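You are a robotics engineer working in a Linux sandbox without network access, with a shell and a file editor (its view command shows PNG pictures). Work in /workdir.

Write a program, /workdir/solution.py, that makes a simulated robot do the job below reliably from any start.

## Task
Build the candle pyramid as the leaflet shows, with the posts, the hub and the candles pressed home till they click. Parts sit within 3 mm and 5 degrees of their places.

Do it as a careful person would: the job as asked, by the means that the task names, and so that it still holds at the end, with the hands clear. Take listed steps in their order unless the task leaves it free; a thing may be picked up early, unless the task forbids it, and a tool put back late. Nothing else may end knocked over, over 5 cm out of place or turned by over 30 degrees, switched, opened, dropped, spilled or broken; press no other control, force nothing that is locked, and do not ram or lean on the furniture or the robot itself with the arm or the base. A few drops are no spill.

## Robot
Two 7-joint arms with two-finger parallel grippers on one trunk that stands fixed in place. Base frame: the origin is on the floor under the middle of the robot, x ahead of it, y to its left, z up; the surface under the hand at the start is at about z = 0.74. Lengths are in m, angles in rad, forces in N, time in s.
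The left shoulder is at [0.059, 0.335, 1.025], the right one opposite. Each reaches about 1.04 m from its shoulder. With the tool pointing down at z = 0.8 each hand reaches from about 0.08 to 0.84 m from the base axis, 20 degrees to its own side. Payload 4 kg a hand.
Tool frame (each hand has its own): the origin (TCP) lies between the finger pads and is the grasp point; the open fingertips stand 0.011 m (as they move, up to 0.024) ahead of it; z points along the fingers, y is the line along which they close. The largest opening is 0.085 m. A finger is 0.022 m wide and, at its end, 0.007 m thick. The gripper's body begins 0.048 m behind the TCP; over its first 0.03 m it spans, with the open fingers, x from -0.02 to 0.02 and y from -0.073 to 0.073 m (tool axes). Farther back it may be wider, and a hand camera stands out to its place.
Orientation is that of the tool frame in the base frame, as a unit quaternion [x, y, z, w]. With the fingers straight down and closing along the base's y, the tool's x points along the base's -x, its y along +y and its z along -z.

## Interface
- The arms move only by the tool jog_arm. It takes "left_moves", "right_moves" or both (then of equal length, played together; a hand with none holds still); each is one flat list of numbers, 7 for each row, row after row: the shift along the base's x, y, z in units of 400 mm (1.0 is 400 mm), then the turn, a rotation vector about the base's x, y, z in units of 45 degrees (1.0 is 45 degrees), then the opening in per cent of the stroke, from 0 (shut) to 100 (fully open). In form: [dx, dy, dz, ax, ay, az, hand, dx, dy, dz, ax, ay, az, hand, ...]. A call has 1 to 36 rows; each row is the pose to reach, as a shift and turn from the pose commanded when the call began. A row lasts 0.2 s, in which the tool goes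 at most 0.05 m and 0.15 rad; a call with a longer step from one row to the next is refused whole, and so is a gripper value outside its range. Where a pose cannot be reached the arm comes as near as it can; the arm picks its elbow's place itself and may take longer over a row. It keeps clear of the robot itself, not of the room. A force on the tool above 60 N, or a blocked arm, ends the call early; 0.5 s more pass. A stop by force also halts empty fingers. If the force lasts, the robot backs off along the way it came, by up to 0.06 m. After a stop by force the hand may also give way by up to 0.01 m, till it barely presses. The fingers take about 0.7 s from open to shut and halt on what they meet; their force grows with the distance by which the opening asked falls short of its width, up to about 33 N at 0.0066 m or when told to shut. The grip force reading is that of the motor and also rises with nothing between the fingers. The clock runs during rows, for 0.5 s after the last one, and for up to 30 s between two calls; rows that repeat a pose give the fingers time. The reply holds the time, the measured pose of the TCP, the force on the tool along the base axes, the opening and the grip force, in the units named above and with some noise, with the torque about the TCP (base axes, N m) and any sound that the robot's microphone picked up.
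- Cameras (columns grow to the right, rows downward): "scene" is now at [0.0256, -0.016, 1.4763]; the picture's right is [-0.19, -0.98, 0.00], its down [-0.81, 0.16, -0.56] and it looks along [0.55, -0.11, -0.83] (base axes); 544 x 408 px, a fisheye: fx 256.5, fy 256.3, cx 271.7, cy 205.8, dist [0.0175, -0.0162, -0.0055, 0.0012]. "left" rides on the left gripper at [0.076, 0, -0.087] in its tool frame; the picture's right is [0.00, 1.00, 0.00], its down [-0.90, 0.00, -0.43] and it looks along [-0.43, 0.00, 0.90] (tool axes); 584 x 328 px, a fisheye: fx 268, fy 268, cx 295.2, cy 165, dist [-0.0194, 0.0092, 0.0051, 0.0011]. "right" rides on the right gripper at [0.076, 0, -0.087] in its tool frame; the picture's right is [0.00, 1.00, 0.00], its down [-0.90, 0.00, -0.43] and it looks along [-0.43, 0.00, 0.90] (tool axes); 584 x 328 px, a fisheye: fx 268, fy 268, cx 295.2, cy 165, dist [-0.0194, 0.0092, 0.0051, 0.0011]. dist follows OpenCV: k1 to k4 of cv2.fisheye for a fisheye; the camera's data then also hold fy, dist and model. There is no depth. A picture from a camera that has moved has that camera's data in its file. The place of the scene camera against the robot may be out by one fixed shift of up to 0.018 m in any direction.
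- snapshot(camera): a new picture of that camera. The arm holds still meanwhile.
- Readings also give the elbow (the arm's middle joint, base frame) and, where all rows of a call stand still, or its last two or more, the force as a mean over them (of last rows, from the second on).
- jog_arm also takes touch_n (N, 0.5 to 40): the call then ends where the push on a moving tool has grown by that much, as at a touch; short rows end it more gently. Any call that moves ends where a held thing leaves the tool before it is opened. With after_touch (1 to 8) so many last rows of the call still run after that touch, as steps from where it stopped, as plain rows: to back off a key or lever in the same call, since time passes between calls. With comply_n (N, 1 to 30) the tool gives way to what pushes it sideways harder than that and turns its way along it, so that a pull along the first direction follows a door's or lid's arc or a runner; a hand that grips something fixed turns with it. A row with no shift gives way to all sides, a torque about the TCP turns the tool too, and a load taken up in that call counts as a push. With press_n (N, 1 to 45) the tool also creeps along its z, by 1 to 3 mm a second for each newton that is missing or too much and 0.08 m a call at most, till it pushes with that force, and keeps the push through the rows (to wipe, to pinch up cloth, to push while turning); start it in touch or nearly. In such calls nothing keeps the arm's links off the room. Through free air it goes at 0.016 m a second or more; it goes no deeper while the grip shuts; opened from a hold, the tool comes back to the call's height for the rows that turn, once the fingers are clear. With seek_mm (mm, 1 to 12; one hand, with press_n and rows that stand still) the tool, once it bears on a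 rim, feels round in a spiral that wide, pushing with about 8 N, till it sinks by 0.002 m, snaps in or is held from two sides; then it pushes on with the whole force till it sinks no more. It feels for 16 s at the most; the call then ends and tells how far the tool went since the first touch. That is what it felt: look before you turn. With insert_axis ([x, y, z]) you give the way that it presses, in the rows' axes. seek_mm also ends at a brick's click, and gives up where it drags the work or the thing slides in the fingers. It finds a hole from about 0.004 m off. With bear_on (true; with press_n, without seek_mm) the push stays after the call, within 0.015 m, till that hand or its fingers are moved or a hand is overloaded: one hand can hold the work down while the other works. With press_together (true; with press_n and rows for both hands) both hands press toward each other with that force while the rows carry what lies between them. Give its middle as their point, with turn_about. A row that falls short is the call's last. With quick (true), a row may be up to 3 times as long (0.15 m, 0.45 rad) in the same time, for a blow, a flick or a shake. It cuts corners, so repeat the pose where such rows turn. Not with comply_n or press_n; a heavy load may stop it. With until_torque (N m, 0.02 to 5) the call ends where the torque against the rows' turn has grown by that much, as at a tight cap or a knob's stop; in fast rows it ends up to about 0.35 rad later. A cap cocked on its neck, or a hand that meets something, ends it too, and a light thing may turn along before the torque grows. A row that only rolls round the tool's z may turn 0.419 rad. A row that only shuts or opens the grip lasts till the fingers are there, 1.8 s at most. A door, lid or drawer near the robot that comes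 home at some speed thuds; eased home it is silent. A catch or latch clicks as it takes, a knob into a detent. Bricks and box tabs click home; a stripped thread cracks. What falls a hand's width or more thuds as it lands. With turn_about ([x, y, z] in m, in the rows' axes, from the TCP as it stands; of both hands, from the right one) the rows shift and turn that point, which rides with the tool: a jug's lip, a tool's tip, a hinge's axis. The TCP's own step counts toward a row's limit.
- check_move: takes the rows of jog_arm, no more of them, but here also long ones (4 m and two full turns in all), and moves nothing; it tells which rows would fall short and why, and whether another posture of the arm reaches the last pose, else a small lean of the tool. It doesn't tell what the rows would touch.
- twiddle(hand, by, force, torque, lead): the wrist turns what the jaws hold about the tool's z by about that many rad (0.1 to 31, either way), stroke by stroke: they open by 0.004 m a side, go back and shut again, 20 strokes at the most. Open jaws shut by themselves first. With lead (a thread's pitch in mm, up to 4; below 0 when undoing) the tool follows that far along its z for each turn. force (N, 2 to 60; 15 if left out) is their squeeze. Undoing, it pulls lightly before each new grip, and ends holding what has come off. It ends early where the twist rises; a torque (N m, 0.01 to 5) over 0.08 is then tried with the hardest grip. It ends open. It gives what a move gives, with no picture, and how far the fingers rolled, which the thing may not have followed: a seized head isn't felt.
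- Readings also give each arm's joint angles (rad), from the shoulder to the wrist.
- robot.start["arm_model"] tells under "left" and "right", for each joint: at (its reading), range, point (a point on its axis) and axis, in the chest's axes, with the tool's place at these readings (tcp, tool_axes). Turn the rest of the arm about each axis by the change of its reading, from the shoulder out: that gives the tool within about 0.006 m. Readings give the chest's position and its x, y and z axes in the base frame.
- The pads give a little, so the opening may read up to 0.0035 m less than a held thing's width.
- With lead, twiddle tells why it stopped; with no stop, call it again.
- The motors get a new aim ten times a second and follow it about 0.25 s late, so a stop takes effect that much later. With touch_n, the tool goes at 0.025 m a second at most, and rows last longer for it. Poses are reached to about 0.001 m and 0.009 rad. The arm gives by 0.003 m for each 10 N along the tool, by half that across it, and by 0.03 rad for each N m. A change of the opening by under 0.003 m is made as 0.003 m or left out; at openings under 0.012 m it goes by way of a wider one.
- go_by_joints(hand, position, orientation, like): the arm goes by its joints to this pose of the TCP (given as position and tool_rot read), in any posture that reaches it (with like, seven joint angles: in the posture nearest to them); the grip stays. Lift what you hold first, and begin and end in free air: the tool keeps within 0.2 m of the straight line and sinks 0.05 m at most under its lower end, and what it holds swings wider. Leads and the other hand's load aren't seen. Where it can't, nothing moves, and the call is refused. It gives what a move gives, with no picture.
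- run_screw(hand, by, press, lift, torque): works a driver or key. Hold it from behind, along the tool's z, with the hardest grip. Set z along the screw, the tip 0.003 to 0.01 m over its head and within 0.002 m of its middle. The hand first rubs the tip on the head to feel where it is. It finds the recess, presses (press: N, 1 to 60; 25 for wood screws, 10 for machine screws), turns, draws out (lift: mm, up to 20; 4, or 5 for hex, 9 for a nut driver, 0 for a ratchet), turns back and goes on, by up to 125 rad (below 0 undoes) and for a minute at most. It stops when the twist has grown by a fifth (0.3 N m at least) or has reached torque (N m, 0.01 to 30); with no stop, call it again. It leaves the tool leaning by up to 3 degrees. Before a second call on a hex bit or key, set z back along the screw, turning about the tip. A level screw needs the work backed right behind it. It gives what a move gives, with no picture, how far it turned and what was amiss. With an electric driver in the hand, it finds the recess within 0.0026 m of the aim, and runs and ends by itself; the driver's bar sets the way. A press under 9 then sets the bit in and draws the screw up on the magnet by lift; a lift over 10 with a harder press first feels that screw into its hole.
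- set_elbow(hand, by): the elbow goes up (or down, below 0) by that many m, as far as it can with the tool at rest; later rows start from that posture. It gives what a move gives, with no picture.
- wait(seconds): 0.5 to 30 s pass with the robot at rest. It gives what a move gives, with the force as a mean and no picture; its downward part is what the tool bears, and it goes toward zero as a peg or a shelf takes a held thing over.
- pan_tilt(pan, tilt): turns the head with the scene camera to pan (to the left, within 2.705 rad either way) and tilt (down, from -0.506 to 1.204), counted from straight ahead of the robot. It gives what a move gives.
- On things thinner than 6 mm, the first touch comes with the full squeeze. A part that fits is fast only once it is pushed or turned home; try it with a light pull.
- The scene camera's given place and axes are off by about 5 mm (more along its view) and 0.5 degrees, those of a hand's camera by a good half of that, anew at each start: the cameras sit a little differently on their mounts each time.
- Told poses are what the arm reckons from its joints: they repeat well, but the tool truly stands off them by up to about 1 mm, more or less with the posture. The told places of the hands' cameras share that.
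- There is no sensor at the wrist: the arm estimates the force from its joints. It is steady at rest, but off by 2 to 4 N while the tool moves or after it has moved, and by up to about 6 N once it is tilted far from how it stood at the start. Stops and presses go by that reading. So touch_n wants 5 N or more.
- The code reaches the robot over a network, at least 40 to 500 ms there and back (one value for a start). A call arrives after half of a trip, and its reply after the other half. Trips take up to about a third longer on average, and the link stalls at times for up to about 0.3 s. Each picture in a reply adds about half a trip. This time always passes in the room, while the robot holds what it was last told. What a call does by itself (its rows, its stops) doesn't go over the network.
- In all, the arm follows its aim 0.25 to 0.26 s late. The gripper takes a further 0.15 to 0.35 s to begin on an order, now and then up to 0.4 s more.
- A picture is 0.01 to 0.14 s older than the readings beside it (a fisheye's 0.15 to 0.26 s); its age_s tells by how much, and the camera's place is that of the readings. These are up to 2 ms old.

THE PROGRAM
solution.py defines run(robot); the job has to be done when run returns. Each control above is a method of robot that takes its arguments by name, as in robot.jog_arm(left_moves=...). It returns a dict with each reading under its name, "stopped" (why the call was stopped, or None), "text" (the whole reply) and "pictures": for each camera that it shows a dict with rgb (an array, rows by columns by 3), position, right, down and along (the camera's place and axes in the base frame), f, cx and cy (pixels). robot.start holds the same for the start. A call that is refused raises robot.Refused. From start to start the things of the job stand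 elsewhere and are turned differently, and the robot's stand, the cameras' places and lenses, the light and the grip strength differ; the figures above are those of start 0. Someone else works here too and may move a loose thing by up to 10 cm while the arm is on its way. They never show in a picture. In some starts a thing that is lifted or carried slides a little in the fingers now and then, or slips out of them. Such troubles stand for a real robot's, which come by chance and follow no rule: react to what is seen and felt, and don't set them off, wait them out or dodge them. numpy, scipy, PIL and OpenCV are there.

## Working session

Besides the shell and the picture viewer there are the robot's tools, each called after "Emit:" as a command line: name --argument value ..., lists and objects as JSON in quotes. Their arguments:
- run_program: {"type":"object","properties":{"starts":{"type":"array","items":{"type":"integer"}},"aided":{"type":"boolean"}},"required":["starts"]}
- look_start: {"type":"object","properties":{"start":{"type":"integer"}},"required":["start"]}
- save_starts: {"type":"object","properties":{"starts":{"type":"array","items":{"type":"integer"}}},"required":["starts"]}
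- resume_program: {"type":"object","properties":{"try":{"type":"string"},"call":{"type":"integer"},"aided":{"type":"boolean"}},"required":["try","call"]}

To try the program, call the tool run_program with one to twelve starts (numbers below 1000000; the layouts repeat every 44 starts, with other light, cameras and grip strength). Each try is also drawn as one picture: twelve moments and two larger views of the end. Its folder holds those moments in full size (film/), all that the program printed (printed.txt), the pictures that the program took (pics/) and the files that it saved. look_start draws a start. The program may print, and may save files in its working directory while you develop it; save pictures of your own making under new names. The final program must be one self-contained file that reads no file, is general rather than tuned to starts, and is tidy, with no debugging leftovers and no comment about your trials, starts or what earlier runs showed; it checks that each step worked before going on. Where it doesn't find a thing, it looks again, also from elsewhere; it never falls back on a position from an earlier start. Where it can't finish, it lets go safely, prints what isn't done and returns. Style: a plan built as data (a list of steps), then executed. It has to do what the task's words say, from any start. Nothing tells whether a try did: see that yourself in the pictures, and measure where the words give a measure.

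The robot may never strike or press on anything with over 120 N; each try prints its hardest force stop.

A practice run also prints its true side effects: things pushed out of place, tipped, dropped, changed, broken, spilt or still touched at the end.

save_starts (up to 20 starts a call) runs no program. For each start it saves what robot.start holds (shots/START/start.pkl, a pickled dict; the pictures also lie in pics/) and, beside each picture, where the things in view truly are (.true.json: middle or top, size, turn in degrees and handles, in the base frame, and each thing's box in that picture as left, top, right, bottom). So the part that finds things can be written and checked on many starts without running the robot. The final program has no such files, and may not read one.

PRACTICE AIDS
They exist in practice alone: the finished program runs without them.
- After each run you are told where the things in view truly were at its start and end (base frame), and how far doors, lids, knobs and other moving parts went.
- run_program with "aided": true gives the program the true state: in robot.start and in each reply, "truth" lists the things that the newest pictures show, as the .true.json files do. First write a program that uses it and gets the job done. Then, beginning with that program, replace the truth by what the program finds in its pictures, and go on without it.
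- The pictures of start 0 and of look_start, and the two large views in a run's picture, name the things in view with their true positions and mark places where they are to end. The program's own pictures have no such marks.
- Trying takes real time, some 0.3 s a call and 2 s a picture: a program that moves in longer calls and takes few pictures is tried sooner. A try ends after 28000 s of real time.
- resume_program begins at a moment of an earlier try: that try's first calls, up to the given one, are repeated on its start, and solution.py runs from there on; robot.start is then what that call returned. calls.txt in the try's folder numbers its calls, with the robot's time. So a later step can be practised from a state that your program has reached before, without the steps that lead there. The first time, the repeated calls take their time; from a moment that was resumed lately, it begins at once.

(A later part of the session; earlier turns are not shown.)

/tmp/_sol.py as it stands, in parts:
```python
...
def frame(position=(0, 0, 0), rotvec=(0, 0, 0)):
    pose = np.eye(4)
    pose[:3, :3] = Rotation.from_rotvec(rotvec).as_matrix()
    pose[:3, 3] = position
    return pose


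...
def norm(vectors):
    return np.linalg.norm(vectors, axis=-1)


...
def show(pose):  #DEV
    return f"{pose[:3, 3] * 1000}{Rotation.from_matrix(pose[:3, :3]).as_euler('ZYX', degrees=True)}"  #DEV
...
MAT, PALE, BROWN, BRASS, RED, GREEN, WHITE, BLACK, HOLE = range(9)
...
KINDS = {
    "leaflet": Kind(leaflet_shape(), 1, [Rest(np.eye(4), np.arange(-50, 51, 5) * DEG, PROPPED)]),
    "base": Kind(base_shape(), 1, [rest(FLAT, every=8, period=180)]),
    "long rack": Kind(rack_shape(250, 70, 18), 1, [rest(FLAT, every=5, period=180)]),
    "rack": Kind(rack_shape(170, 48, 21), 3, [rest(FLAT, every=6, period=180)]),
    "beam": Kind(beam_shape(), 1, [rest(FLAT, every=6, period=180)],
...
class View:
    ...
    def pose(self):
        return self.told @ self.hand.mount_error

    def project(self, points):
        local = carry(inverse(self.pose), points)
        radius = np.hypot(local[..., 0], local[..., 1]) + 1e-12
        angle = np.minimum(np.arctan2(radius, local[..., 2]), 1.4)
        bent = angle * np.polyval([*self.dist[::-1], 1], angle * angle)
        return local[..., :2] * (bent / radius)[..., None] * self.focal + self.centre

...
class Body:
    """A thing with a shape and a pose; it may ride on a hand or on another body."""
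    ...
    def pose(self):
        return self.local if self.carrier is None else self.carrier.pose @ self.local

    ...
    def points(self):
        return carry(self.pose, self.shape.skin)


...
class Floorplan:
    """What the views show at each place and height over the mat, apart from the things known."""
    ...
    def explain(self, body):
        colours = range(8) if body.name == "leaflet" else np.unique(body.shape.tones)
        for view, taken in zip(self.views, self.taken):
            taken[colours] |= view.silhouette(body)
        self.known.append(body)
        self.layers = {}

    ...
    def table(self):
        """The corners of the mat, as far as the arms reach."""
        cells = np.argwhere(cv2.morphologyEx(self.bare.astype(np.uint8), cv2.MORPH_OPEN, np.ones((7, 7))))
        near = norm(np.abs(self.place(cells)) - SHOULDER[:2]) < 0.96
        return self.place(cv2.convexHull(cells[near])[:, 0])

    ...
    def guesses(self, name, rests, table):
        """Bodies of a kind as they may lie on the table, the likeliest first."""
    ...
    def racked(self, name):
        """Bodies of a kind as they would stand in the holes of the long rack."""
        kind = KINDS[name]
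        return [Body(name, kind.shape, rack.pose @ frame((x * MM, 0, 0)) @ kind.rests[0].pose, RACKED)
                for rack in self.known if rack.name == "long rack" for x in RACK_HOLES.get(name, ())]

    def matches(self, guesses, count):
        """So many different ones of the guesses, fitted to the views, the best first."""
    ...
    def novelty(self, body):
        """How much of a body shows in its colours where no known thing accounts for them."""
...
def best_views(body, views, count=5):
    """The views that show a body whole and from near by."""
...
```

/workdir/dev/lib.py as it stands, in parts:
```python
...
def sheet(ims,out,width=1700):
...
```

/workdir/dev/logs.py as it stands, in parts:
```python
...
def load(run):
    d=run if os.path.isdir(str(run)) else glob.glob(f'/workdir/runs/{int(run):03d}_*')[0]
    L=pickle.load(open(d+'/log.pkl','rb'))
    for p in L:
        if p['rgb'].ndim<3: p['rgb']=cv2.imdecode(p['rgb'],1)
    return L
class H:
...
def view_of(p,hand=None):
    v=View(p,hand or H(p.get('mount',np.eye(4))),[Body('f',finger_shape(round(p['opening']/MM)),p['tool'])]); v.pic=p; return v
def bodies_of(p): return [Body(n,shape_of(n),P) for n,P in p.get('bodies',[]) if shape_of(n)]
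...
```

```bash
cd /workdir/dev; cat disc.py; cat > t70.py <<'E'
from fromlog import *
for run in ('../runs/028_start16','../runs/028_start13'):
    L=pickle.load(open(run+'/log.pkl','rb'))
    print(run,len(L))
    last=None
    for i,p in enumerate(L):
        b=[(n,tuple(np.round(P[:3,3],3))) for n,P in p.get('bodies',[]) if n in('post','long rack','rack')]
        if b!=last: print(i,p['tag'],[(n,tuple(map(float,x))) for n,x in b])
        last=b
    print([(t['name'],np.round(t['centre'],3).tolist()) for t in L[0]['truth']])
E
python3 t70.py; grep -n "locate" ../runs/028_start13/notes.txt; head -30 ../runs/028_start16/notes.txt | cut -c1-200
```

```text
from logs import *
import seats
for f in sys.argv[1:]:
    L=pickle.load(open(f,'rb'))
    for p in L:
        if p['rgb'].ndim<3: p['rgb']=cv2.imdecode(p['rgb'],1)
    s=Scene(seats.R0); DEV['out']=open('/tmp/x.txt','w'); t=time.time()
    hs={h.side:h for h in s.hands}
    V=[view_of(p,hs[p['hand']]) for p in L[:16]]
    plan=Floorplan(V); s.table=plan.table()
    rough=plan.matches(plan.guesses("base", KINDS["base"].rests, s.table), 4)
    s.calibrate(rough[0],V,(10,6,3,2)); s.locate(V,False)
    T={}
    for p in L[:16]:
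        for x in p['truth'] or []: T[x['name'],*np.round(x['centre'],2)]=x
    miss=[(x['name'],np.round(x['centre'],2).tolist()) for x in T.values() if (n:=[k for k in HOLDS if k in x['name']]) and min([norm(b.middle-x['centre']) for b in s.named(n[0])]+[1])>0.008]
    print(f,round(time.time()-t),len(s.bodies),'MISS',miss,'low',[(b.name,round(float(b.merit),2)) for b in s.bodies if b.merit<0.95],flush=True)
../runs/028_start16 106
0  []
16  [('long rack', (0.571, 0.314, 0.741)), ('rack', (0.471, -0.239, 0.741)), ('rack', (0.329, -0.215, 0.74)), ('rack', (0.45, 0.349, 0.74)), ('post', (0.996, 0.237, 0.742)), ('post', (0.556, 0.408, 0.746))]
64 examine post [('long rack', (0.571, 0.314, 0.741)), ('rack', (0.471, -0.239, 0.741)), ('rack', (0.329, -0.215, 0.74)), ('rack', (0.45, 0.349, 0.74)), ('post', (0.996, 0.237, 0.742)), ('post', (0.556, 0.408, 0.745))]
66 host base [('long rack', (0.571, 0.314, 0.741)), ('rack', (0.471, -0.239, 0.741)), ('rack', (0.329, -0.215, 0.74)), ('rack', (0.45, 0.349, 0.74)), ('post', (0.996, 0.237, 0.742)), ('post', (0.51, 0.079, 0.785))]
67 host base [('long rack', (0.571, 0.314, 0.741)), ('rack', (0.471, -0.239, 0.741)), ('rack', (0.329, -0.215, 0.74)), ('rack', (0.45, 0.349, 0.74)), ('post', (0.996, 0.237, 0.742)), ('post', (0.511, 0.078, 0.772))]
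68  [('long rack', (0.571, 0.314, 0.741)), ('rack', (0.471, -0.239, 0.741)), ('rack', (0.329, -0.215, 0.74)), ('rack', (0.45, 0.349, 0.74)), ('post', (0.996, 0.237, 0.742)), ('post', (0.51, 0.078, 0.751))]
73 CHECK post [('long rack', (0.571, 0.314, 0.741)), ('rack', (0.471, -0.239, 0.741)), ('rack', (0.329, -0.215, 0.74)), ('rack', (0.45, 0.349, 0.74)), ('post', (0.996, 0.237, 0.742)), ('post', (0.511, 0.078, 0.751))]
[('pyramid base', [0.51, 0.01, 0.759]), ('stage spindle', [0.579, 0.254, 0.845]), ('snowman', [0.663, -0.047, 0.771]), ('fir tree', [0.454, 0.19, 0.77]), ('fir tree', [0.309, 0.343, 0.77]), ('cross beam', [0.331, 0.015, 0.746]), ('wooden vane', [0.4, -0.181, 0.747]), ('wooden vane', [0.277, -0.259, 0.751]), ('wooden vane', [0.502, -0.431, 0.747]), ('wooden vane', [0.613, -0.158, 0.747]), ('wooden vane', [0.514, -0.237, 0.764]), ('wooden vane', [0.517, -0.297, 0.764]), ('turned post', [0.556, 0.407, 0.827]), ('turned post', [0.564, 0.353, 0.827]), ('vane hub', [0.346, 0.436, 0.758]), ('red candle', [0.447, 0.414, 0.781])]
../runs/028_start13 254
0  []
16  [('long rack', (0.54, 0.344, 0.74)), ('rack', (0.322, -0.189, 0.741)), ('rack', (0.47, -0.231, 0.741)), ('rack', (0.401, 0.381, 0.741)), ('post', (0.549, 0.438, 0.746)), ('post', (0.905, 0.681, 0.745))]
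64 examine post [('long rack', (0.54, 0.344, 0.74)), ('rack', (0.322, -0.189, 0.741)), ('rack', (0.47, -0.231, 0.741)), ('rack', (0.401, 0.381, 0.741)), ('post', (0.549, 0.439, 0.745)), ('post', (0.905, 0.681, 0.745))]
66 host base [('long rack', (0.54, 0.344, 0.74)), ('rack', (0.322, -0.189, 0.741)), ('rack', (0.47, -0.231, 0.741)), ('rack', (0.401, 0.381, 0.741)), ('post', (0.483, 0.086, 0.785)), ('post', (0.905, 0.681, 0.745))]
67 host base [('long rack', (0.54, 0.344, 0.74)), ('rack', (0.322, -0.189, 0.741)), ('rack', (0.47, -0.231, 0.741)), ('rack', (0.401, 0.381, 0.741)), ('post', (0.481, 0.088, 0.771)), ('post', (0.905, 0.681, 0.745))]
68 host base [('long rack', (0.54, 0.344, 0.74)), ('rack', (0.322, -0.189, 0.741)), ('rack', (0.47, -0.231, 0.741)), ('rack', (0.401, 0.381, 0.741)), ('post', (0.483, 0.088, 0.784)), ('post', (0.905, 0.681, 0.745))]
69 host base [('long rack', (0.54, 0.344, 0.74)), ('rack', (0.322, -0.189, 0.741)), ('rack', (0.47, -0.231, 0.741)), ('rack', (0.401, 0.381, 0.741)), ('post', (0.482, 0.088, 0.771)), ('post', (0.905, 0.681, 0.745))]
70  [('long rack', (0.54, 0.344, 0.74)), ('rack', (0.322, -0.189, 0.741)), ('rack', (0.47, -0.231, 0.741)), ('rack', (0.401, 0.381, 0.741)), ('post', (0.482, 0.087, 0.751)), ('post', (0.905, 0.681, 0.745))]
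78  [('long rack', (0.54, 0.344, 0.74)), ('rack', (0.322, -0.189, 0.741)), ('rack', (0.47, -0.231, 0.741)), ('rack', (0.401, 0.381, 0.741)), ('post', (0.482, 0.087, 0.751))]
94  [('post', (0.482, 0.087, 0.751)), ('long rack', (0.54, 0.344, 0.74)), ('rack', (0.321, -0.19, 0.741)), ('rack', (0.47, -0.231, 0.741)), ('rack', (0.401, 0.382, 0.741)), ('post', (0.543, 0.383, 0.745))]
97 CHECK post [('post', (0.482, 0.088, 0.751)), ('long rack', (0.54, 0.344, 0.74)), ('rack', (0.321, -0.19, 0.741)), ('rack', (0.47, -0.231, 0.741)), ('rack', (0.401, 0.382, 0.741)), ('post', (0.543, 0.383, 0.745))]
100 examine post [('post', (0.482, 0.088, 0.751)), ('long rack', (0.54, 0.344, 0.74)), ('rack', (0.321, -0.19, 0.741)), ('rack', (0.47, -0.231, 0.741)), ('rack', (0.401, 0.382, 0.741)), ('post', (0.544, 0.384, 0.745))]
102 host base [('post', (0.482, 0.087, 0.751)), ('long rack', (0.54, 0.344, 0.74)), ('rack', (0.321, -0.19, 0.741)), ('rack', (0.47, -0.231, 0.741)), ('rack', (0.401, 0.382, 0.741)), ('post', (0.492, -0.048, 0.785))]
103 host base [('post', (0.482, 0.087, 0.75)), ('long rack', (0.54, 0.344, 0.74)), ('rack', (0.321, -0.19, 0.741)), ('rack', (0.47, -0.231, 0.741)), ('rack', (0.401, 0.382, 0.741)), ('post', (0.493, -0.048, 0.771))]
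104  [('post', (0.482, 0.087, 0.75)), ('long rack', (0.54, 0.344, 0.74)), ('rack', (0.321, -0.19, 0.741)), ('rack', (0.47, -0.231, 0.741)), ('rack', (0.401, 0.382, 0.741)), ('post', (0.492, -0.048, 0.75))]
111 host post [('post', (0.482, 0.087, 0.751)), ('long rack', (0.54, 0.344, 0.74)), ('rack', (0.321, -0.19, 0.741)), ('rack', (0.47, -0.231, 0.741)), ('rack', (0.401, 0.382, 0.741)), ('post', (0.492, -0.048, 0.751))]
112 host post [('post', (0.482, 0.087, 0.751)), ('long rack', (0.54, 0.344, 0.74)), ('rack', (0.321, -0.19, 0.741)), ('rack', (0.47, -0.231, 0.741)), ('rack', (0.401, 0.382, 0.741)), ('post', (0.491, -0.049, 0.751))]
119 host base [('post', (0.481, 0.087, 0.751)), ('long rack', (0.54, 0.344, 0.74)), ('rack', (0.321, -0.19, 0.741)), ('rack', (0.47, -0.231, 0.741)), ('rack', (0.401, 0.382, 0.741)), ('post', (0.491, -0.048, 0.751))]
120 host base [('post', (0.482, 0.087, 0.751)), ('long rack', (0.54, 0.344, 0.74)), ('rack', (0.321, -0.19, 0.741)), ('rack', (0.47, -0.231, 0.741)), ('rack', (0.401, 0.382, 0.741)), ('post', (0.491, -0.049, 0.751))]
127 host base [('post', (0.482, 0.088, 0.751)), ('long rack', (0.54, 0.344, 0.74)), ('rack', (0.321, -0.19, 0.741)), ('rack', (0.47, -0.231, 0.741)), ('rack', (0.401, 0.382, 0.741)), ('post', (0.492, -0.048, 0.751))]
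135 host base [('post', (0.483, 0.087, 0.751)), ('long rack', (0.54, 0.344, 0.74)), ('rack', (0.321, -0.19, 0.741)), ('rack', (0.47, -0.231, 0.741)), ('rack', (0.401, 0.382, 0.741)), ('post', (0.492, -0.048, 0.751))]
143 host base [('post', (0.482, 0.087, 0.751)), ('long rack', (0.54, 0.344, 0.74)), ('rack', (0.321, -0.19, 0.741)), ('rack', (0.47, -0.231, 0.741)), ('rack', (0.401, 0.382, 0.741)), ('post', (0.491, -0.048, 0.751))]
192 CHECK vane [('post', (0.482, 0.087, 0.751)), ('long rack', (0.54, 0.344, 0.74)), ('rack', (0.321, -0.19, 0.741)), ('rack', (0.47, -0.231, 0.741)), ('rack', (0.401, 0.382, 0.741)), ('post', (0.492, -0.048, 0.751))]
202 CHECK vane [('post', (0.482, 0.087, 0.751)), ('long rack', (0.54, 0.344, 0.74)), ('rack', (0.321, -0.19, 0.741)), ('rack', (0.47, -0.231, 0.741)), ('rack', (0.401, 0.382, 0.741)), ('post', (0.491, -0.049, 0.751))]
212 CHECK vane [('post', (0.482, 0.087, 0.751)), ('long rack', (0.54, 0.344, 0.74)), ('rack', (0.321, -0.19, 0.741)), ('rack', (0.47, -0.231, 0.741)), ('rack', (0.401, 0.382, 0.741)), ('post', (0.492, -0.048, 0.751))]
253 CHECK vane [('post', (0.482, 0.087, 0.751)), ('long rack', (0.54, 0.344, 0.74)), ('rack', (0.321, -0.19, 0.741)), ('rack', (0.47, -0.231, 0.741)), ('rack', (0.401, 0.382, 0.741)), ('post', (0.491, -0.048, 0.751))]
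[('pyramid base', [0.487, 0.02, 0.759]), ('stage spindle', [0.673, 0.335, 0.841]), ('snowman', [0.293, 0.253, 0.771]), ('fir tree', [0.314, 0.351, 0.77]), ('fir tree', [0.332, 0.197, 0.77]), ('cross beam', [0.324, 0.062, 0.746]), ('wooden vane', [0.365, -0.13, 0.764]), ('wooden vane', [0.365, -0.19, 0.764]), ('wooden vane', [0.366, -0.367, 0.747]), ('wooden vane', [0.597, -0.153, 0.747]), ('wooden vane', [0.479, -0.351, 0.747]), ('wooden vane', [0.591, -0.284, 0.747]), ('turned post', [0.549, 0.439, 0.827]), ('turned post', [0.543, 0.384, 0.827]), ('vane hub', [0.415, 0.192, 0.758]), ('red candle', [0.381, 0.445, 0.781])]
292:[735|1183|142] locate leaflet 1 [(1.75, 0)]
293:[735|1185|144] locate long rack 1 [(1.48, 0)]
294:[735|1194|147] locate rack 3 [(1.24, 1), (0.99, 0), (0.9, 1)]
295:[735|1208|154] locate beam 1 [(1.44, 0)]
296:[735|1214|158] locate hub 1 [(1.59, 0)]
297:[735|1236|169] locate post 1 [(1.03, 0)]
298:[735|1239|172] locate candle 4 [(1.68, 1), (1.68, 1), (1.59, 1), (1.6, 1)]
299:[735|1286|197] locate vane 6 [(1.67, 32), (1.55, 33), (1.54, 33), (1.51, 32), (1.22, 1), (1.21, 1)]
[1|1|1]    mv l 4 [ 473.9  410.7 1131. ] err [-0.4  0.1  1. ][ 0.  -0.1 -0. ] w 85.10 F [ 0.6 -1.4 -0.4] q [ 0.6  0.4  1.2  1.3 -0.4  1.7 -2.6]  
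[19|12|1]    mv r 4 [ 534.   -99.6 1129.8] err [-0.4 -0.1 -0.2][0.1 0.  0. ] w 85.10 F [-2.1 -0.8 -0.7] q [ 0.2  0.6 -0.6  0.8  0.3  1.8  2.5]  
[26|16|1]    mv l 12 [ 400.2  400.1 1069.3] err [ 0.2  0.1 -0.7][-0.1 -0.  -0.2] w 85.10 F [-0.1 -0.3 -0.2] q [-0.4 -0.  -0.2  1.8  0.1  1.2  2.7]  
[30|21|1]    mv l 13 [ 579.7  220.3 1069.7] err [-0.3  0.3 -0.3][0.3 0.1 0.1] w 85.10 F [ 1.6 -0.7  0.3] q [ 0.1  0.4 -0.4  1.4  0.5  1.2  2. ]  
[35|25|2]    mv l 20 [ 560.4   49.5 1070.4] err [ 0.4 -0.5  0.4][-0.3  0.  -0.1] w 85.10 F [ 0.9 -0.7 -0.7] q [ 0.5  0.7 -0.3  0.7  0.2  1.7  1. ]  
[39|30|2]    mv l 14 [ 559.4  330.  1070.1] err [-0.6  0.   0.1][0.  0.2 0.1] w 85.10 F [ 0.8 -0.5 -0.5] q [-0.2  0.5 -0.3  1.2  0.1  1.5  1.5]  
[44|34|2]    mv l 20 [ 600.8  300.3 1070.4] err [0.8 0.3 0.4][ 0.3 -0.   0.2] w 85.10 F [-0.5 -0.5  0. ] q [ 0.1  0.5  0.1  1.1 -0.   1.4 -0. ]  
[47|39|2]    mv l 11 [ 420.   200.1 1070.3] err [0.  0.1 0.3][ 0.   0.1 -0.1] w 85.10 F [ 0.5 -1.5  0. ] q [ 0.3  0.2 -0.   1.6  0.   1.4 -0.3]  
[52|43|2]    mv l 20 [ 559.9  440.  1069.8] err [-0.1  0.  -0.2][-0.1 -0.1  0.2] w 85.10 F [ 0.2 -0.9  0.2] q [-0.   0.5  0.4  1.1 -0.2  1.5 -1.2]  
[56|47|2]    mv l 14 [ 559.6  120.  1069.4] err [-0.4  0.  -0.6][ 0.  -0.  -0.3] w 85.10 F [ 0.5 -0.1 -0.4] q [ 0.5  0.6  0.3  1.  -0.2  1.6 -1.9]  
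[62|53|2]    mv l 24 [ 418.   432.1 1091.2] err [ 0.1 -0.2  0.1][-0.  0.  0.] w 85.10 F [ 1.1 -0.2 -1.3] q [-0.2  0.1  0.   1.6 -0.   1.4  1.3]  
[66|55|2]    mv l 13 [ 359.9  559.8 1099.7] err [-0.1 -0.2 -0.3][-0.2 -0.1  0.3] w 85.10 F [ 0.3 -1.7 -0.1] q [-0.6  0.2  0.1  1.5 -0.   1.5  2.8]  
[69|57|2]    mv r 12 [ 400.3 -399.6 1069.7] err [ 0.3  0.4 -0.3][-0.1  0.  -0.1] w 85.10 F [-2.   0.5 -1.2] q [-0.4 -0.  -0.3  1.8  0.1  1.2  2.6]  
[73|61|2]    mv r 13 [ 580.2 -220.9 1069.9] err [ 0.2 -0.9 -0.1][-0.1  0.1 -0. ] w 85.10 F [-2.3  0.7 -0.7] q [ 0.1  0.4 -0.5  1.4  0.5  1.2  2. ]  
[78|65|2]    mv r 20 [ 559.6  -49.6 1070.3] err [-0.4  0.4  0.3][-0.  -0.2  0.1] w 85.10 F [-0.9 -0.4 -0.7] q [ 0.5  0.7 -0.3  0.7  0.2  1.7  0.9]  
[82|69|2]    mv r 14 [ 559.8 -329.6 1070. ] err [-0.2  0.4  0. ][ 0.  -0.  -0.3] w 85.10 F [-2.2  0.5 -1.1] q [-0.2  0.5 -0.3  1.2  0.1  1.5  1.5]  
[87|73|3]    mv r 20 [ 600.  -300.8 1069.7] err [ 0.  -0.8 -0.3][-0.2 -0.   0.3] w 85.10 F [-1.3  0.9 -1.4] q [ 0.1  0.5  0.   1.1 -0.   1.4 -0. ]  
[90|77|3]    mv r 11 [ 420.3 -199.2 1070. ] err [0.3 0.8 0. ][ 0.2  0.2 -0.2] w 85.10 F [ 0.  -1.  -0.2] q [ 0.3  0.2 -0.1  1.6  0.   1.4 -0.4]  
[95|81|3]    mv r 21 [ 559.8 -440.5 1070.4] err [-0.2 -0.5  0.4][0.1 0.1 0.3] w 85.10 F [-0.5  0.4 -1.1] q [-0.   0.5  0.4  1.1 -0.2  1.5 -1.2]  
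[99|85|3]    mv r 15 [ 560.4 -119.7 1069.9] err [ 0.4  0.3 -0.1][-0.2 -0.  -0.3] w 85.10 F [-1.  -1.6  0.1] q [ 0.5  0.6  0.3  1.  -0.2  1.6 -1.9]  
[99|103|6] mount left [-0.2 -0.3 -0.6][0.2 0.3 0.1] [510.4   9.9 740. ][90. -0. -0.] 0.69
[99|104|6] mount right [ 6.  -0.   2.5][-0.1  0.  -0.1] [510.6  10.3 740. ][90.  0. -0.] 0.67
[99|199|21] locate rack 3 [(1.03, 0), (0.99, 0), (0.82, 0)]
[133|442|66]    mv r 14 [515.7 -23.  858.9] err [-0.5 -0.4  0. ][-0.1 -0.1  0. ] w 85.10 F [-0.8 -1.5 -1.3] q [ 0.6  0.7  0.2  1.5 -0.3  0.9 -1.7]  
[139|447|66]    mv r 24 [508.5  25.7 858.8] err [ 0.9  0.5 -0.1][ 0.2  0.2 -0. ] w 85.10 F [-2.1  0.8 -0.5] q [ 0.6  0.8 -0.3  1.2  0.3  1.2  0. ]  
[142|449|66]    mv r 12 [504.2  42.3 858.8] err [-0.5 -0.4 -0.1][-0.1 -0.1  0.2] w 85.10 F [-1.7 -1.3 -0.4] q [ 0.6  0.9 -0.4  1.1  0.5  1.3  0.7]  
[148|454|66]    mv r 20 [477.6  10.3 859.3] err [0.3 0.3 0.4][-0.1  0.1 -0.2] w 85.10 F [-1.2  2.7 -1.7] q [ 0.3  0.8 -0.8  1.6  0.8  1.   1.8]  
[154|459|66]    mv r 24 [525.9  10.1 859.1] err [-0.1 -0.   0.1][-0.3 -0.2  0. ] w 85.10 F [-0.8  0.3  0. ] q [ 0.5  0.9 -0.3  1.2  0.2  1.2  0.1]  
[157|461|66]    mv r 12 [543.4   9.9 859.1] err [-0.2 -0.2  0.2][ 0.4 -0.1  0.3] w 85.10 F [-1.3 -0.3 -0.6] q [ 0.5  0.9 -0.1  1.  -0.   1.4 -0.6]  
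[163|466|66]    mv r 24 [ 359.8 -560.2 1099.5] err [-0.2 -0.2 -0.5][ 0.3 -0.2 -0.3] w 85.10 F [ 0.4 -0.9 -1.8] q [-0.8  0.2 -0.1  1.5  0.   1.5  2.7]  
```

```bash
cd /workdir/dev; cat t60.py; cat src/40_fit.py src/30_view.py
```

```text
from logs import *
L=load('../runs/026_start26')
hs={s:H([p for p in L[16:24] if p['hand']==s][0]['mount']) for s in ('left','right')}
V=[view_of(p,hs[p['hand']]) for p in L[:16]]
plan=Floorplan(V); tb=plan.table(); print(tb.round(2).tolist())
B=bodies_of(L[16])
for b in B: print(b.name,show(b.pose))
cv2.imwrite('/workdir/v/a.png',cv2.resize(np.hstack([(plan.layer(MAT,0)[...,0]*255).astype(np.uint8),plan.bare*np.uint8(255)]),None,fx=2,fy=2))
for b in B:
    if b.name in ('leaflet','base','long rack','rack','beam','hub','spindle'): plan.explain(b)
G=plan.guesses('post',KINDS['post'].rests,tb)
for g in G[:20]: print(show(g.pose))
sc=plan.scores(KINDS['post'].shape,KINDS['post'].rests[0].pose)
for p in [(0.534,0.225),(0.53,0.30)]:
    i,j=((np.array(p)-plan.corner)/CELL).astype(int); print(sc[i-3:i+4,j-3:j+4])
for b in plan.matches(G,8): print(show(b.pose),b.support,b.contrast,b.seen)
# ---------------------------------------------------------------- fitting outlines to pictures

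class Body:
    """A thing with a shape and a pose; it may ride on a hand or on another body."""

    def __init__(self, name, shape, pose, slack=TUMBLED):
        self.name, self.shape, self.slack = name, shape, slack
        self.carrier, self.local = None, pose
        self.support = 0.0      # the share of its outline that the last fit found
        self.contrast = 0.0     # how well that outline parts its colour from other colours
        self.seen = 0           # how many points of its outline were in sight
        self.lost = False       # it has moved and has to be found again
        self.witnesses = []     # the hands that have measured it from near by, as it lies now
        self.clicked = False

    @property
    def pose(self):
        return self.local if self.carrier is None else self.carrier.pose @ self.local

    @pose.setter
    def pose(self, pose):
        self.local = pose if self.carrier is None else inverse(self.carrier.pose) @ pose

    def ride_on(self, carrier):
        pose, self.carrier = self.pose, carrier
        self.pose = pose

    def rides_on(self, other):
        return self.carrier is other or (isinstance(self.carrier, Body) and self.carrier.rides_on(other))

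    @property
    def middle(self):
        return carry(self.pose, self.shape.middle)

    @property
    def merit(self):
        return self.support + self.contrast

    @property
    def evidence(self):
        """Ranks poses of one thing in the same views; an outline that shows more of the thing counts for more."""
        return self.seen * (self.merit - 0.6)

    def points(self):
        return carry(self.pose, self.shape.skin)


def in_sight(points, eye, bodies):
    """Which of the points none of the bodies hides from the eye."""
    keep = np.ones(len(points), bool)
    for body in bodies:
        back = inverse(body.pose)
        targets, source = carry(back, points[keep]), carry(back, eye)
        if body.shape.may_hide(targets, source).any():
            keep[keep] = ~body.shape.hides(targets, source)
    return keep


def visible_outline(body, view, others):
    """The outline of a body as far as a view shows it."""
    eye = view.pose[:3, 3]
    rows = body.shape.outline(carry(inverse(body.pose), eye))
    rotation = body.pose[:3, :3].T
    points, tangents, outs = carry(body.pose, rows[:, :3]), rows[:, 3:6] @ rotation, rows[:, 6:9] @ rotation
    pixels = view.project(points)
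    probes = points + rows[:, 11:14] @ rotation * 0.4 * MM
    keep = view.covers(pixels) & (norm(np.cross(tangents, unit(eye - points))) > 0.3)
    keep[keep] = in_sight(probes[keep], eye, [body, *view.carried] + [b for b in others if b is not body])
    points, pixels = points[keep], pixels[keep]
    along = view.project(points + tangents[keep] * 0.1 * MM) - pixels
    normals = unit(along[:, ::-1] * (1, -1))
    outward = view.project(points + outs[keep] * 0.1 * MM) - pixels
    normals *= np.where((outward * normals).sum(1) < 0, -1, 1)[:, None]
    return points, pixels, normals, rows[keep, 9].astype(int), rows[keep, 10] > 0


def edge_candidates(view, pixels, normals, colours, boundary, reach):
    """For each outline point the three likeliest edges along its normal: offsets, merits, colour steps."""
    offsets = np.arange(-reach - 2.5, reach + 2.6, 0.5)
    lines = pixels[:, None] + normals[:, None] * offsets[:, None]
    side = normals[:, None, ::-1] * (0.8, -0.8)
    rgb = (view.sample(view.rgb, lines + side) + view.sample(view.rgb, lines - side)) / 2
    step = norm(rgb[:, 6:-2] - rgb[:, 2:-6])
    light = rgb.sum(2)
    own = (1.5 - 1.7 * light / (light.max(1, keepdims=True) + 1)).clip(0, 1)
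    for colour in np.unique(colours[colours != HOLE]):
        own[colours == colour] = view.chance(colour, lines[colours == colour])
    inner, outer = own[:, :-8], own[:, 8:]
    match = np.where(boundary[:, None], inner * (1 - 0.7 * outer), 0.3 * inner * outer)
    merit = step / (step + 25) * (0.12 + 0.88 * match)
    left, middle, right = step[:, :-2], step[:, 1:-1], step[:, 2:]
    merit = np.where((middle > left) & (middle >= right) & (middle > 7), merit[:, 1:-1], 0)
    exact = offsets[5:-5] + 0.25 * (left - right) / np.minimum(left - 2 * middle + right, -1e-6)
    best = np.argsort(-merit, 1)[:, :3]
    return [np.take_along_axis(a, best, 1) for a in (exact, merit, (inner - outer)[:, 1:-1])]


def pixel_rates(view, points, pixels, normals):
    """How far outline points move along their normals in the picture as they move in space."""
    moved = view.project(points[:, None] + np.eye(3) * 0.1 * MM) - pixels[:, None]
    return (moved * normals[:, None]).sum(2) / (0.1 * MM)


def motion_rates(rates, points, about):
    """The same for a shift and a turn in the frame about."""
    axes = about[:3, :3]
    return np.hstack([rates @ axes, np.cross(points - about[:3, 3], rates) @ axes])


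def fit(freedoms, views, others=(), reaches=(8, 4, 2), mount=None):
    """Moves bodies till their outlines lie on the pictures' edges.

    freedoms maps each body to (a frame, six standard deviations of its shift
    and turn in that frame).  With mount (six deviations) the camera's place
    on the hand is fitted as well.
    """
    bodies = list(freedoms)
    scene = bodies + [b for b in others if b not in freedoms]
    starts = [b.pose for b in bodies]
    hand = views[0].hand
    mount_start = hand.mount_error
    scale = np.concatenate([freedoms[b][1] for b in bodies] + ([] if mount is None else [mount]))
    state = np.zeros(len(scale))
    for reach in reaches:
        blocks = []
        for i, body in enumerate(bodies):
            for view in views:
                points, pixels, normals, colours, boundary = visible_outline(body, view, scene)
                if len(points) < 3:
                    continue
                rates = pixel_rates(view, points, pixels, normals)
                rows = np.zeros((len(points), len(scale)))
                rows[:, 6 * i:6 * i + 6] = motion_rates(rates, points, freedoms[body][0])
                if mount is not None:
                    rows[:, -6:] = -motion_rates(rates, points, view.pose)
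                found = edge_candidates(view, pixels, normals, colours, boundary, reach)
                blocks.append((rows * scale, *found, boundary, np.full(len(points), i)))
        if not blocks:
            for body in bodies:
                body.support = body.contrast = body.seen = 0
            return
        rows, offsets, merits, steps, boundary, owner = (np.concatenate(c) for c in zip(*blocks))
        change = np.zeros(len(scale))
        for width in np.geomspace(max(reach / 2, 0.7), max(reach / 6, 0.5), 6):
            misses = offsets - (rows @ change)[:, None]
            likely = merits * np.exp(-0.5 * (misses / width) ** 2)
            total = likely.sum(1) + 1e-9
            weights = total / (total + 0.15) / max(width, 1.0) ** 2
            normal = rows.T @ (rows * weights[:, None]) + np.eye(len(scale))
            pull = rows.T @ (weights * (likely * misses).sum(1) / total) - state - change
            change += np.linalg.solve(normal, pull)
        state += change
        for i, body in enumerate(bodies):
            about, move = freedoms[body][0], (state * scale)[6 * i:6 * i + 6]
            body.pose = about @ frame(move[:3], move[3:]) @ inverse(about) @ starts[i]
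        if mount is not None:
            hand.mount_error = mount_start @ frame((state * scale)[-6:-3], (state * scale)[-3:])
    near = np.exp(-0.5 * ((offsets - (rows @ change)[:, None]) / 0.8) ** 2) * (merits > 0)
    for i, body in enumerate(bodies):
        mine = (owner == i) & boundary
        body.seen = int(mine.sum())
        body.support = near.max(1)[mine].sum() / max(body.seen, 1)
        body.contrast = (near * steps.clip(0)).max(1)[mine].sum() / max(body.seen, 1)


def freedom(about, shift, rise, tilt, turn):
    """How far a thing is free to move across and along a frame's z (mm), and to tilt and turn (degrees)."""
    return about, np.array([shift * MM, shift * MM, rise * MM, tilt * DEG, tilt * DEG, turn * DEG])


# ---------------------------------------------------------------- pictures

class View:
    """One picture of a fisheye camera, with the hand that took it and what that carried in front of it."""

    def __init__(self, picture, hand, carried):
        axes = np.column_stack([picture["right"], picture["down"], picture["along"]])
        self.told = frame(picture["position"], Rotation.from_matrix(axes).as_rotvec())
        self.hand, self.carried = hand, carried
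        self.focal = np.array([picture["f"], picture["fy"]])
        self.centre = np.array([picture["cx"], picture["cy"]])
        self.dist = np.array(picture["dist"])
        self.rgb = cv2.GaussianBlur(picture["rgb"].astype(np.float32), (0, 0), 0.6)
        self.size = np.array(self.rgb.shape[1::-1])
        self.colours = colour_chances(self.rgb)

    @property
    def pose(self):
        return self.told @ self.hand.mount_error

    def project(self, points):
        local = carry(inverse(self.pose), points)
        radius = np.hypot(local[..., 0], local[..., 1]) + 1e-12
        angle = np.minimum(np.arctan2(radius, local[..., 2]), 1.4)
        bent = angle * np.polyval([*self.dist[::-1], 1], angle * angle)
        return local[..., :2] * (bent / radius)[..., None] * self.focal + self.centre

    def covers(self, pixels, margin=3):
        inside = ((pixels > margin) & (pixels < self.size - 1 - margin)).all(-1)
        return inside & (norm((pixels - self.centre) / self.focal) < 1.02)

    def silhouette(self, body):
        """The pixels that a body takes up, with a small margin."""
        flat = (np.indices(self.size[::-1] // 2)[::-1].transpose(1, 2, 0) * 2 + 0.5 - self.centre) / self.focal
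        angles = np.linspace(0, 1.4, 50)
        angle = np.interp(norm(flat), angles * np.polyval([*self.dist[::-1], 1], angles ** 2), angles)
        camera = inverse(body.pose) @ self.pose
        far = carry(camera, 2 * np.dstack([unit(flat) * np.sin(angle)[..., None], np.cos(angle)]))
        mask = body.shape.may_hide(far, camera[:3, 3])
        mask[mask] = body.shape.hides(far[mask], camera[:3, 3])
        return cv2.dilate(mask.repeat(2, 0).repeat(2, 1).astype(np.uint8), np.ones((3, 3))) > 0

    @staticmethod
    def sample(image, pixels):
        grid = pixels.astype(np.float32).reshape(-1, pixels.shape[-2], 2)
        values = cv2.remap(image, grid, None, cv2.INTER_LINEAR, borderMode=cv2.BORDER_REPLICATE)
        return values.reshape(pixels.shape[:-1] + image.shape[2:])

    def chance(self, colour, pixels):
        return self.sample(self.colours[colour], pixels) / np.float32(255)
```

```bash
cd /workdir/dev; cat logs.py; python3 logs.py ../runs/028_start16 1.5 4:raw 1:raw 3:raw 6:raw
```

```text
from lib import *
import glob
def shape_of(name,cache={}):
    if name not in cache:
        f=globals().get(name.replace(' ','_')+'_shape'); cache[name]=(KINDS[name].shape if 'KINDS' in globals() and name in KINDS else f() if f and name!='rack' else None)
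    return cache[name]
def load(run):
    d=run if os.path.isdir(str(run)) else glob.glob(f'/workdir/runs/{int(run):03d}_*')[0]
    L=pickle.load(open(d+'/log.pkl','rb'))
    for p in L:
        if p['rgb'].ndim<3: p['rgb']=cv2.imdecode(p['rgb'],1)
    return L
class H:
    def __init__(s,m): s.mount_error=m
def view_of(p,hand=None):
    v=View(p,hand or H(p.get('mount',np.eye(4))),[Body('f',finger_shape(round(p['opening']/MM)),p['tool'])]); v.pic=p; return v
def bodies_of(p): return [Body(n,shape_of(n),P) for n,P in p.get('bodies',[]) if shape_of(n)]
if __name__=='__main__':
    # logs.py run scale idx[:name|:full] ...
    L=load(sys.argv[1]); ims=[]
    if len(sys.argv)==2: print([(i,p['hand'][0],p['tag']) for i,p in enumerate(L)]); sys.exit()
    for a in sys.argv[3:]:
        i,*n=a.split(':'); p=L[int(i)]; v=view_of(p); B=bodies_of(p); sc=float(sys.argv[2])
        if n and n[0]=='raw': box=[int(x) for x in n[1].split(',')] if len(n)>1 else (0,0,584,328); im=cv2.resize(p['rgb'][box[1]:box[3],box[0]:box[2],::-1],None,fx=sc,fy=sc,interpolation=cv2.INTER_CUBIC)
        else: im=draw(v,[b for b in B if not n or n[0]=='all' or b.name in n[0].split(',')],B,scale=sc,box=[int(x) for x in n[1].split(',')] if len(n)>1 else None if n else (0,0,584,328))
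        cv2.putText(im,f"{i} {p['tag']}",(3,12),0,0.45,(0,255,255),1); ims.append(im)
    sheet(ims,'/workdir/v/a.png',1760)
```

View /workdir/v/a.png

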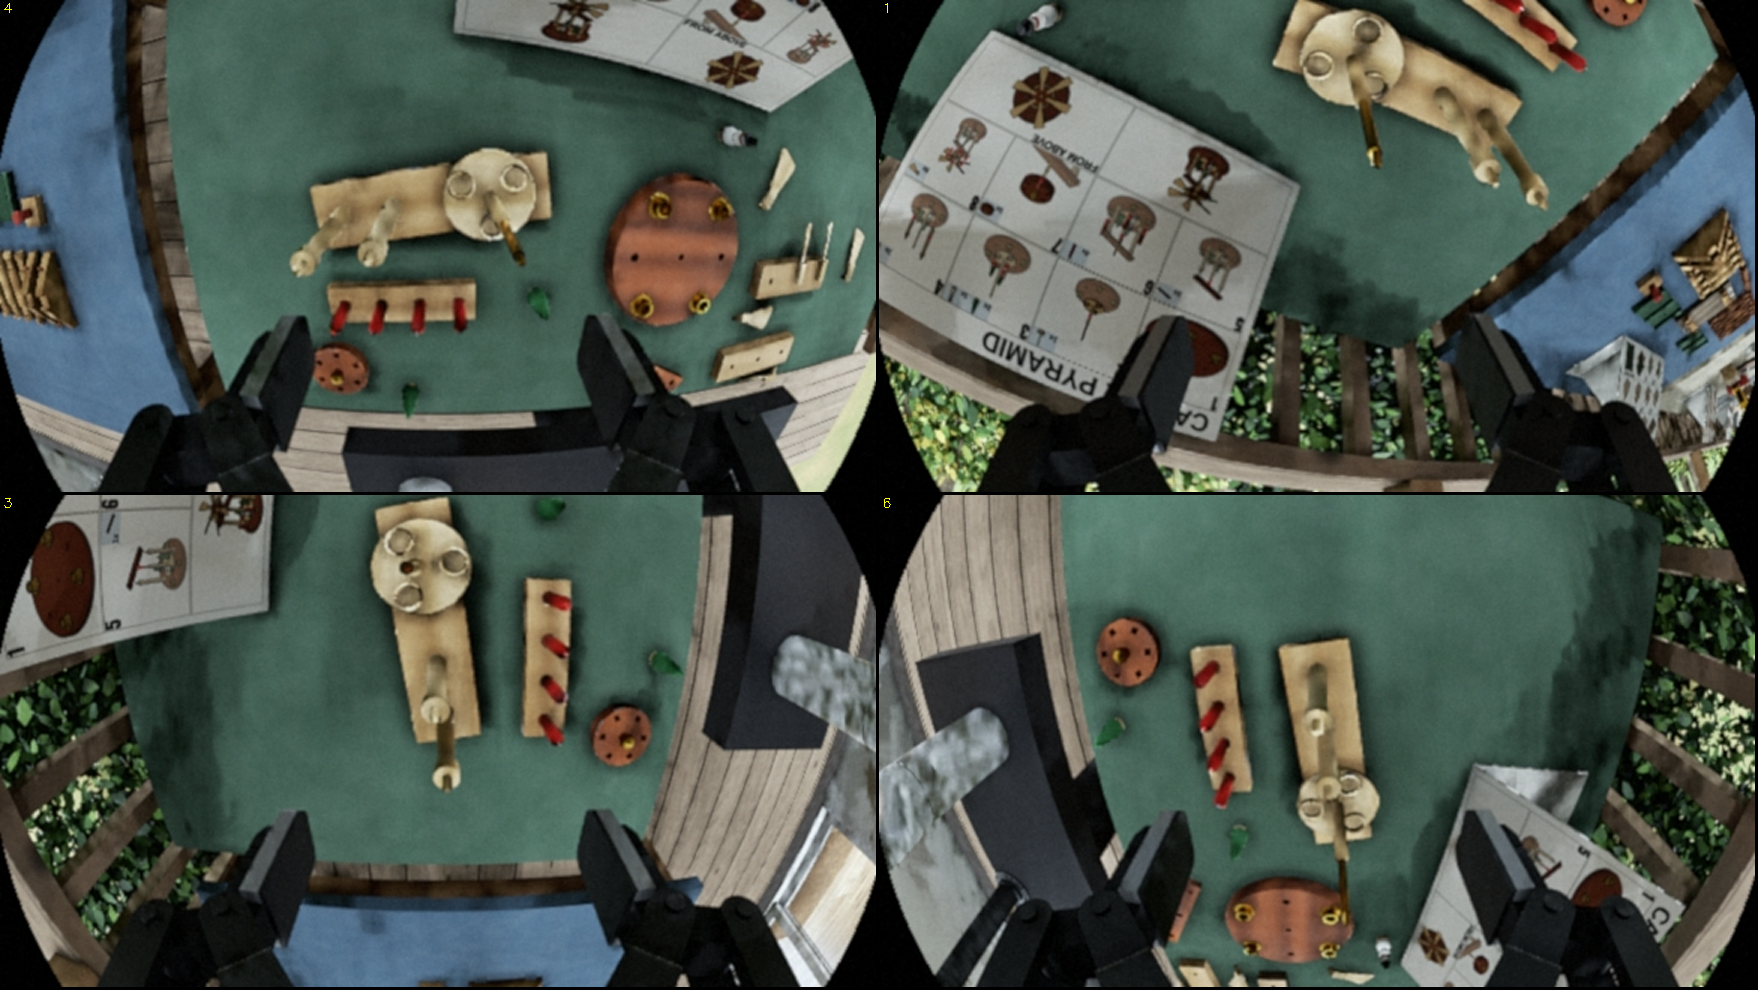

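```bash
cd /workdir/dev; cat > t71.py <<'E'
from logs import *
for run in sys.argv[1:]:
    L=pickle.load(open(run+'/log.pkl','rb'))[:24]
    for p in L: p['rgb']=cv2.imdecode(p['rgb'],1)
    hs={s:H([p for p in L[16:24] if p['hand']==s][0]['mount']) for s in ('left','right')}
    V=[view_of(p,hs[p['hand']]) for p in L[:16]]
    plan=Floorplan(V); tb=plan.table(); print(tb.round(2).tolist())
    B=bodies_of(L[16])
    for b in B:
        if b.name in ('leaflet','base','long rack','rack','beam','hub','spindle'): plan.explain(b)
    G=plan.racked('post')+plan.guesses('post',KINDS['post'].rests,tb)
    for b in plan.matches(G,10): print(show(b.pose),round(b.support,2),round(b.contrast,2),b.seen,round(plan.novelty(b),2),[round(norm(v.pose[:3,3]-b.middle),2) for v in best_views(b,V)])
E
python3 t71.py ../runs/028_start16 ../runs/028_start13 | sed 's/np.float64//g'
```

```text
[[1.0, 0.5], [0.99, 0.56], [0.99, 0.58], [0.98, 0.6], [0.97, 0.63], [0.97, 0.63], [0.94, 0.64], [0.26, 0.64], [0.26, -0.61], [0.27, -0.61], [0.35, -0.62], [0.96, -0.62], [0.97, -0.61], [0.98, -0.6], [0.99, -0.58], [0.99, -0.56], [1.0, -0.51]]
[995.28 237.49 743.33][-0.26 -0.55  0.19] 0.7 0.36 211 0.17 [(0.6), (0.61), (0.55), (0.55), (0.71)]
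[556.3  407.66 745.67][-0.   -0.05  0.1 ] 0.72 0.35 821 0.42 [(0.34), (0.36), (0.37), (0.39), (0.39)]
[556.2  408.38 745.53][98.73 -0.43 -0.07] 0.7 0.34 822 0.43 [(0.34), (0.36), (0.37), (0.39), (0.39)]
[565.97 353.79 745.9 ][-0.02 -0.48  0.24] 0.68 0.24 754 0.22 [(0.34), (0.35), (0.36), (0.37), (0.39)]
[565.94 353.79 745.95][98.56 -0.16 -0.5 ] 0.68 0.23 777 0.23 [(0.34), (0.35), (0.36), (0.37), (0.39)]
[575.1  271.42 745.44][98.56 -0.41  0.53] 0.43 0.0 562 0.01 [(0.32), (0.33), (0.35), (0.41), (0.41)]
[583.41 217.34 746.63][98.74  0.55  0.06] 0.39 0.0 545 0.0 [(0.31), (0.33), (0.33), (0.35), (0.41)]
[ 551.73 -226.76  746.43][ 0.32 -1.06 -0.02] 0.27 0.06 611 0.48 [(0.31), (0.33), (0.33), (0.36), (0.4)]
[ 528.9  -231.35  742.44][ 1.56 -0.99 -0.82] 0.27 0.06 597 0.53 [(0.33), (0.33), (0.33), (0.37), (0.39)]
[ 553.88 -287.17  746.17][ 0.06 -1.27 -0.14] 0.22 0.06 814 0.5 [(0.32), (0.33), (0.35), (0.39), (0.4)]
[[1.0, 0.54], [0.99, 0.56], [0.99, 0.58], [0.98, 0.6], [0.96, 0.68], [0.94, 0.68], [0.87, 0.68], [0.27, 0.68], [0.26, 0.68], [0.26, -0.56], [0.92, -0.56], [0.98, -0.56], [0.99, -0.53], [1.0, 0.4]]
[548.78 438.39 745.62][ 0.01  0.14 -0.02] 0.73 0.4 818 0.46 [(0.34), (0.38), (0.38), (0.4), (0.41)]
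[548.76 438.41 745.68][84.3   0.02  0.15] 0.72 0.39 828 0.45 [(0.34), (0.38), (0.38), (0.4), (0.41)]
[544.22 383.85 745.94][-0.   -0.3   0.06] 0.71 0.1 909 0.23 [(0.36), (0.36), (0.37), (0.37), (0.38)]
[905.31 680.01 745.12][-0.02  0.48  0.51] 0.63 0.17 119 0.63 [(0.72)]
[544.2  383.87 745.99][84.25 -0.09 -0.27] 0.71 0.09 914 0.23 [(0.36), (0.36), (0.37), (0.37), (0.38)]
[ 401.83 -197.93  748.15][ 0.18  0.98 -0.89] 0.39 0.03 816 0.5 [(0.34), (0.36), (0.44), (0.52), (0.37)]
[ 575.95 -250.35  746.07][-0.07 -0.29  0.81] 0.3 0.04 747 0.48 [(0.32), (0.33), (0.35), (0.41), (0.42)]
[534.38 297.68 747.31][84.41  1.84 -0.26] 0.21 0.0 775 0.0 [(0.33), (0.33), (0.35), (0.36), (0.38)]
[532.72 248.2  746.19][84.64 -0.63 -0.1 ] 0.18 0.0 606 0.0 [(0.31), (0.33), (0.34), (0.37), (0.39)]
```

```bash
cd /workdir/dev; cat src/29_colours.py; cat > t72.py <<'E'
from logs import *
run=sys.argv[1]
L=pickle.load(open(run+'/log.pkl','rb'))[:24]
for p in L: p['rgb']=cv2.imdecode(p['rgb'],1)
hs={s:H([p for p in L[16:24] if p['hand']==s][0]['mount']) for s in ('left','right')}
V=[view_of(p,hs[p['hand']]) for p in L[:16]]
b=Body('post',KINDS['post'].shape,frame((float(sys.argv[2]),float(sys.argv[3]),0.745)))
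ims=[]
for v in best_views(b,V):
    px=v.project(b.points()); x0,y0=(px.min(0)-25).clip(0).astype(int); x1,y1=(px.max(0)+25).astype(int)
    a=v.pic['rgb'][y0:y1,x0:x1,::-1]; c=np.dstack([v.colours[PALE][y0:y1,x0:x1]]*3)
    ims.append(cv2.resize(np.hstack([a,c]),None,fx=3,fy=3,interpolation=cv2.INTER_CUBIC))
sheet(ims,'/workdir/v/a.png',1760)
E
python3 t72.py ../runs/028_start13 0.544 0.384
```

```text
# ---------------------------------------------------------------- colours

# Each row: colour, weight, then mean and deviation of warmth, greenness and lightness against the mat.
COLOUR_TABLE = np.array([
    (MAT, 2.85, 0.00, 0.00, -0.03, 0.035, 0.021, 0.22),
    (MAT, 0.02, 0.17, -0.01, -0.89, 0.055, 0.048, 0.66),
    (MAT, 0.13, -0.00, 0.05, -1.00, 0.050, 0.034, 0.34),
    (PALE, 0.47, 0.60, -0.13, 0.38, 0.078, 0.022, 0.26),
    (PALE, 0.29, 0.80, -0.10, -0.08, 0.097, 0.025, 0.27),
    (PALE, 0.68, 0.46, -0.15, 0.73, 0.071, 0.020, 0.20),
    (PALE, 0.07, 0.74, -0.05, -0.87, 0.35, 0.045, 0.50),
    (BROWN, 0.06, 1.04, -0.28, -1.34, 0.45, 0.13, 0.51),
    (BROWN, 0.82, 0.90, -0.31, 0.05, 0.13, 0.024, 0.21),
    (BROWN, 0.11, 1.20, -0.29, -0.68, 0.14, 0.036, 0.39),
    (BRASS, 0.12, 1.42, 0.12, -0.29, 0.15, 0.061, 0.34),
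    (BRASS, 0.15, 2.01, 0.24, -0.96, 0.26, 0.11, 0.35),
    (BRASS, 0.13, 1.00, 0.02, 0.22, 0.17, 0.053, 0.32),
    (BRASS, 0.10, 1.68, -0.19, -1.54, 0.42, 0.20, 0.41),
    (RED, 0.20, 1.04, -0.35, -0.32, 0.32, 0.16, 0.47),
    (RED, 0.30, 1.81, -0.79, -0.98, 0.25, 0.15, 0.36),
    (GREEN, 0.11, -0.12, 0.52, -1.02, 0.072, 0.065, 0.28),
    (GREEN, 0.03, 0.19, 0.17, -0.58, 0.17, 0.13, 0.50),
    (GREEN, 0.25, -0.07, 0.37, -0.53, 0.051, 0.072, 0.26),
    (WHITE, 0.06, 0.34, -0.20, -0.10, 0.14, 0.083, 0.30),
    (WHITE, 0.44, 0.19, -0.19, 0.56, 0.041, 0.023, 0.24),
    (BLACK, 0.13, 0.19, -0.19, -2.00, 0.11, 0.050, 0.30),
    (BLACK, 0.41, 0.15, -0.20, -1.14, 0.078, 0.038, 0.34),
    (BLACK, 0.06, 0.42, -0.18, -0.67, 0.36, 0.039, 0.46),
])
TINT_LOW, TINT_STEP, TINT_CELLS = np.array([-1.0, -1.6, -3.0]), np.array([0.04, 0.025, 0.2]), (90, 100, 24)


def tints(rgb):
    """Warmth, greenness and lightness of each pixel, counted from those of the mat."""
    red, green, blue = np.log(rgb + 6).transpose(2, 0, 1)
    tint = np.stack([red - blue, green - (red + blue) / 2, (red + green + blue) / 3], -1)
    some = tint[::4, ::4].reshape(-1, 3)
    mat = some[(np.abs(some - (-0.2, 0.2, 4.6)) < (0.22, 0.09, 0.8)).all(1)]
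    return tint - (np.median(mat, 0) if len(mat) > 50 else (-0.2, 0.2, 4.6))


@lru_cache(maxsize=None)
def colour_lookup():
    cells = np.indices(TINT_CELLS).reshape(3, -1).T * TINT_STEP + TINT_LOW
    density = np.zeros((8, len(cells)))
    for colour, weight, *numbers in COLOUR_TABLE:
        mean, deviation = np.reshape(numbers, (2, 3))
        density[int(colour)] += weight / deviation.prod() * (1 + norm((cells - mean) / deviation) ** 2 / 8) ** -5.5
    return (255 * density / (density.sum(0) + 0.01)).astype(np.uint8)


def colour_chances(rgb):
    """For each colour a picture of how likely the pixels are to have it, from 0 to 255."""
    cells = np.rint((tints(rgb) - TINT_LOW) / TINT_STEP).astype(int)
    return np.take(colour_lookup(), np.ravel_multi_index(cells.transpose(2, 0, 1), TINT_CELLS, mode="clip"), 1)
```

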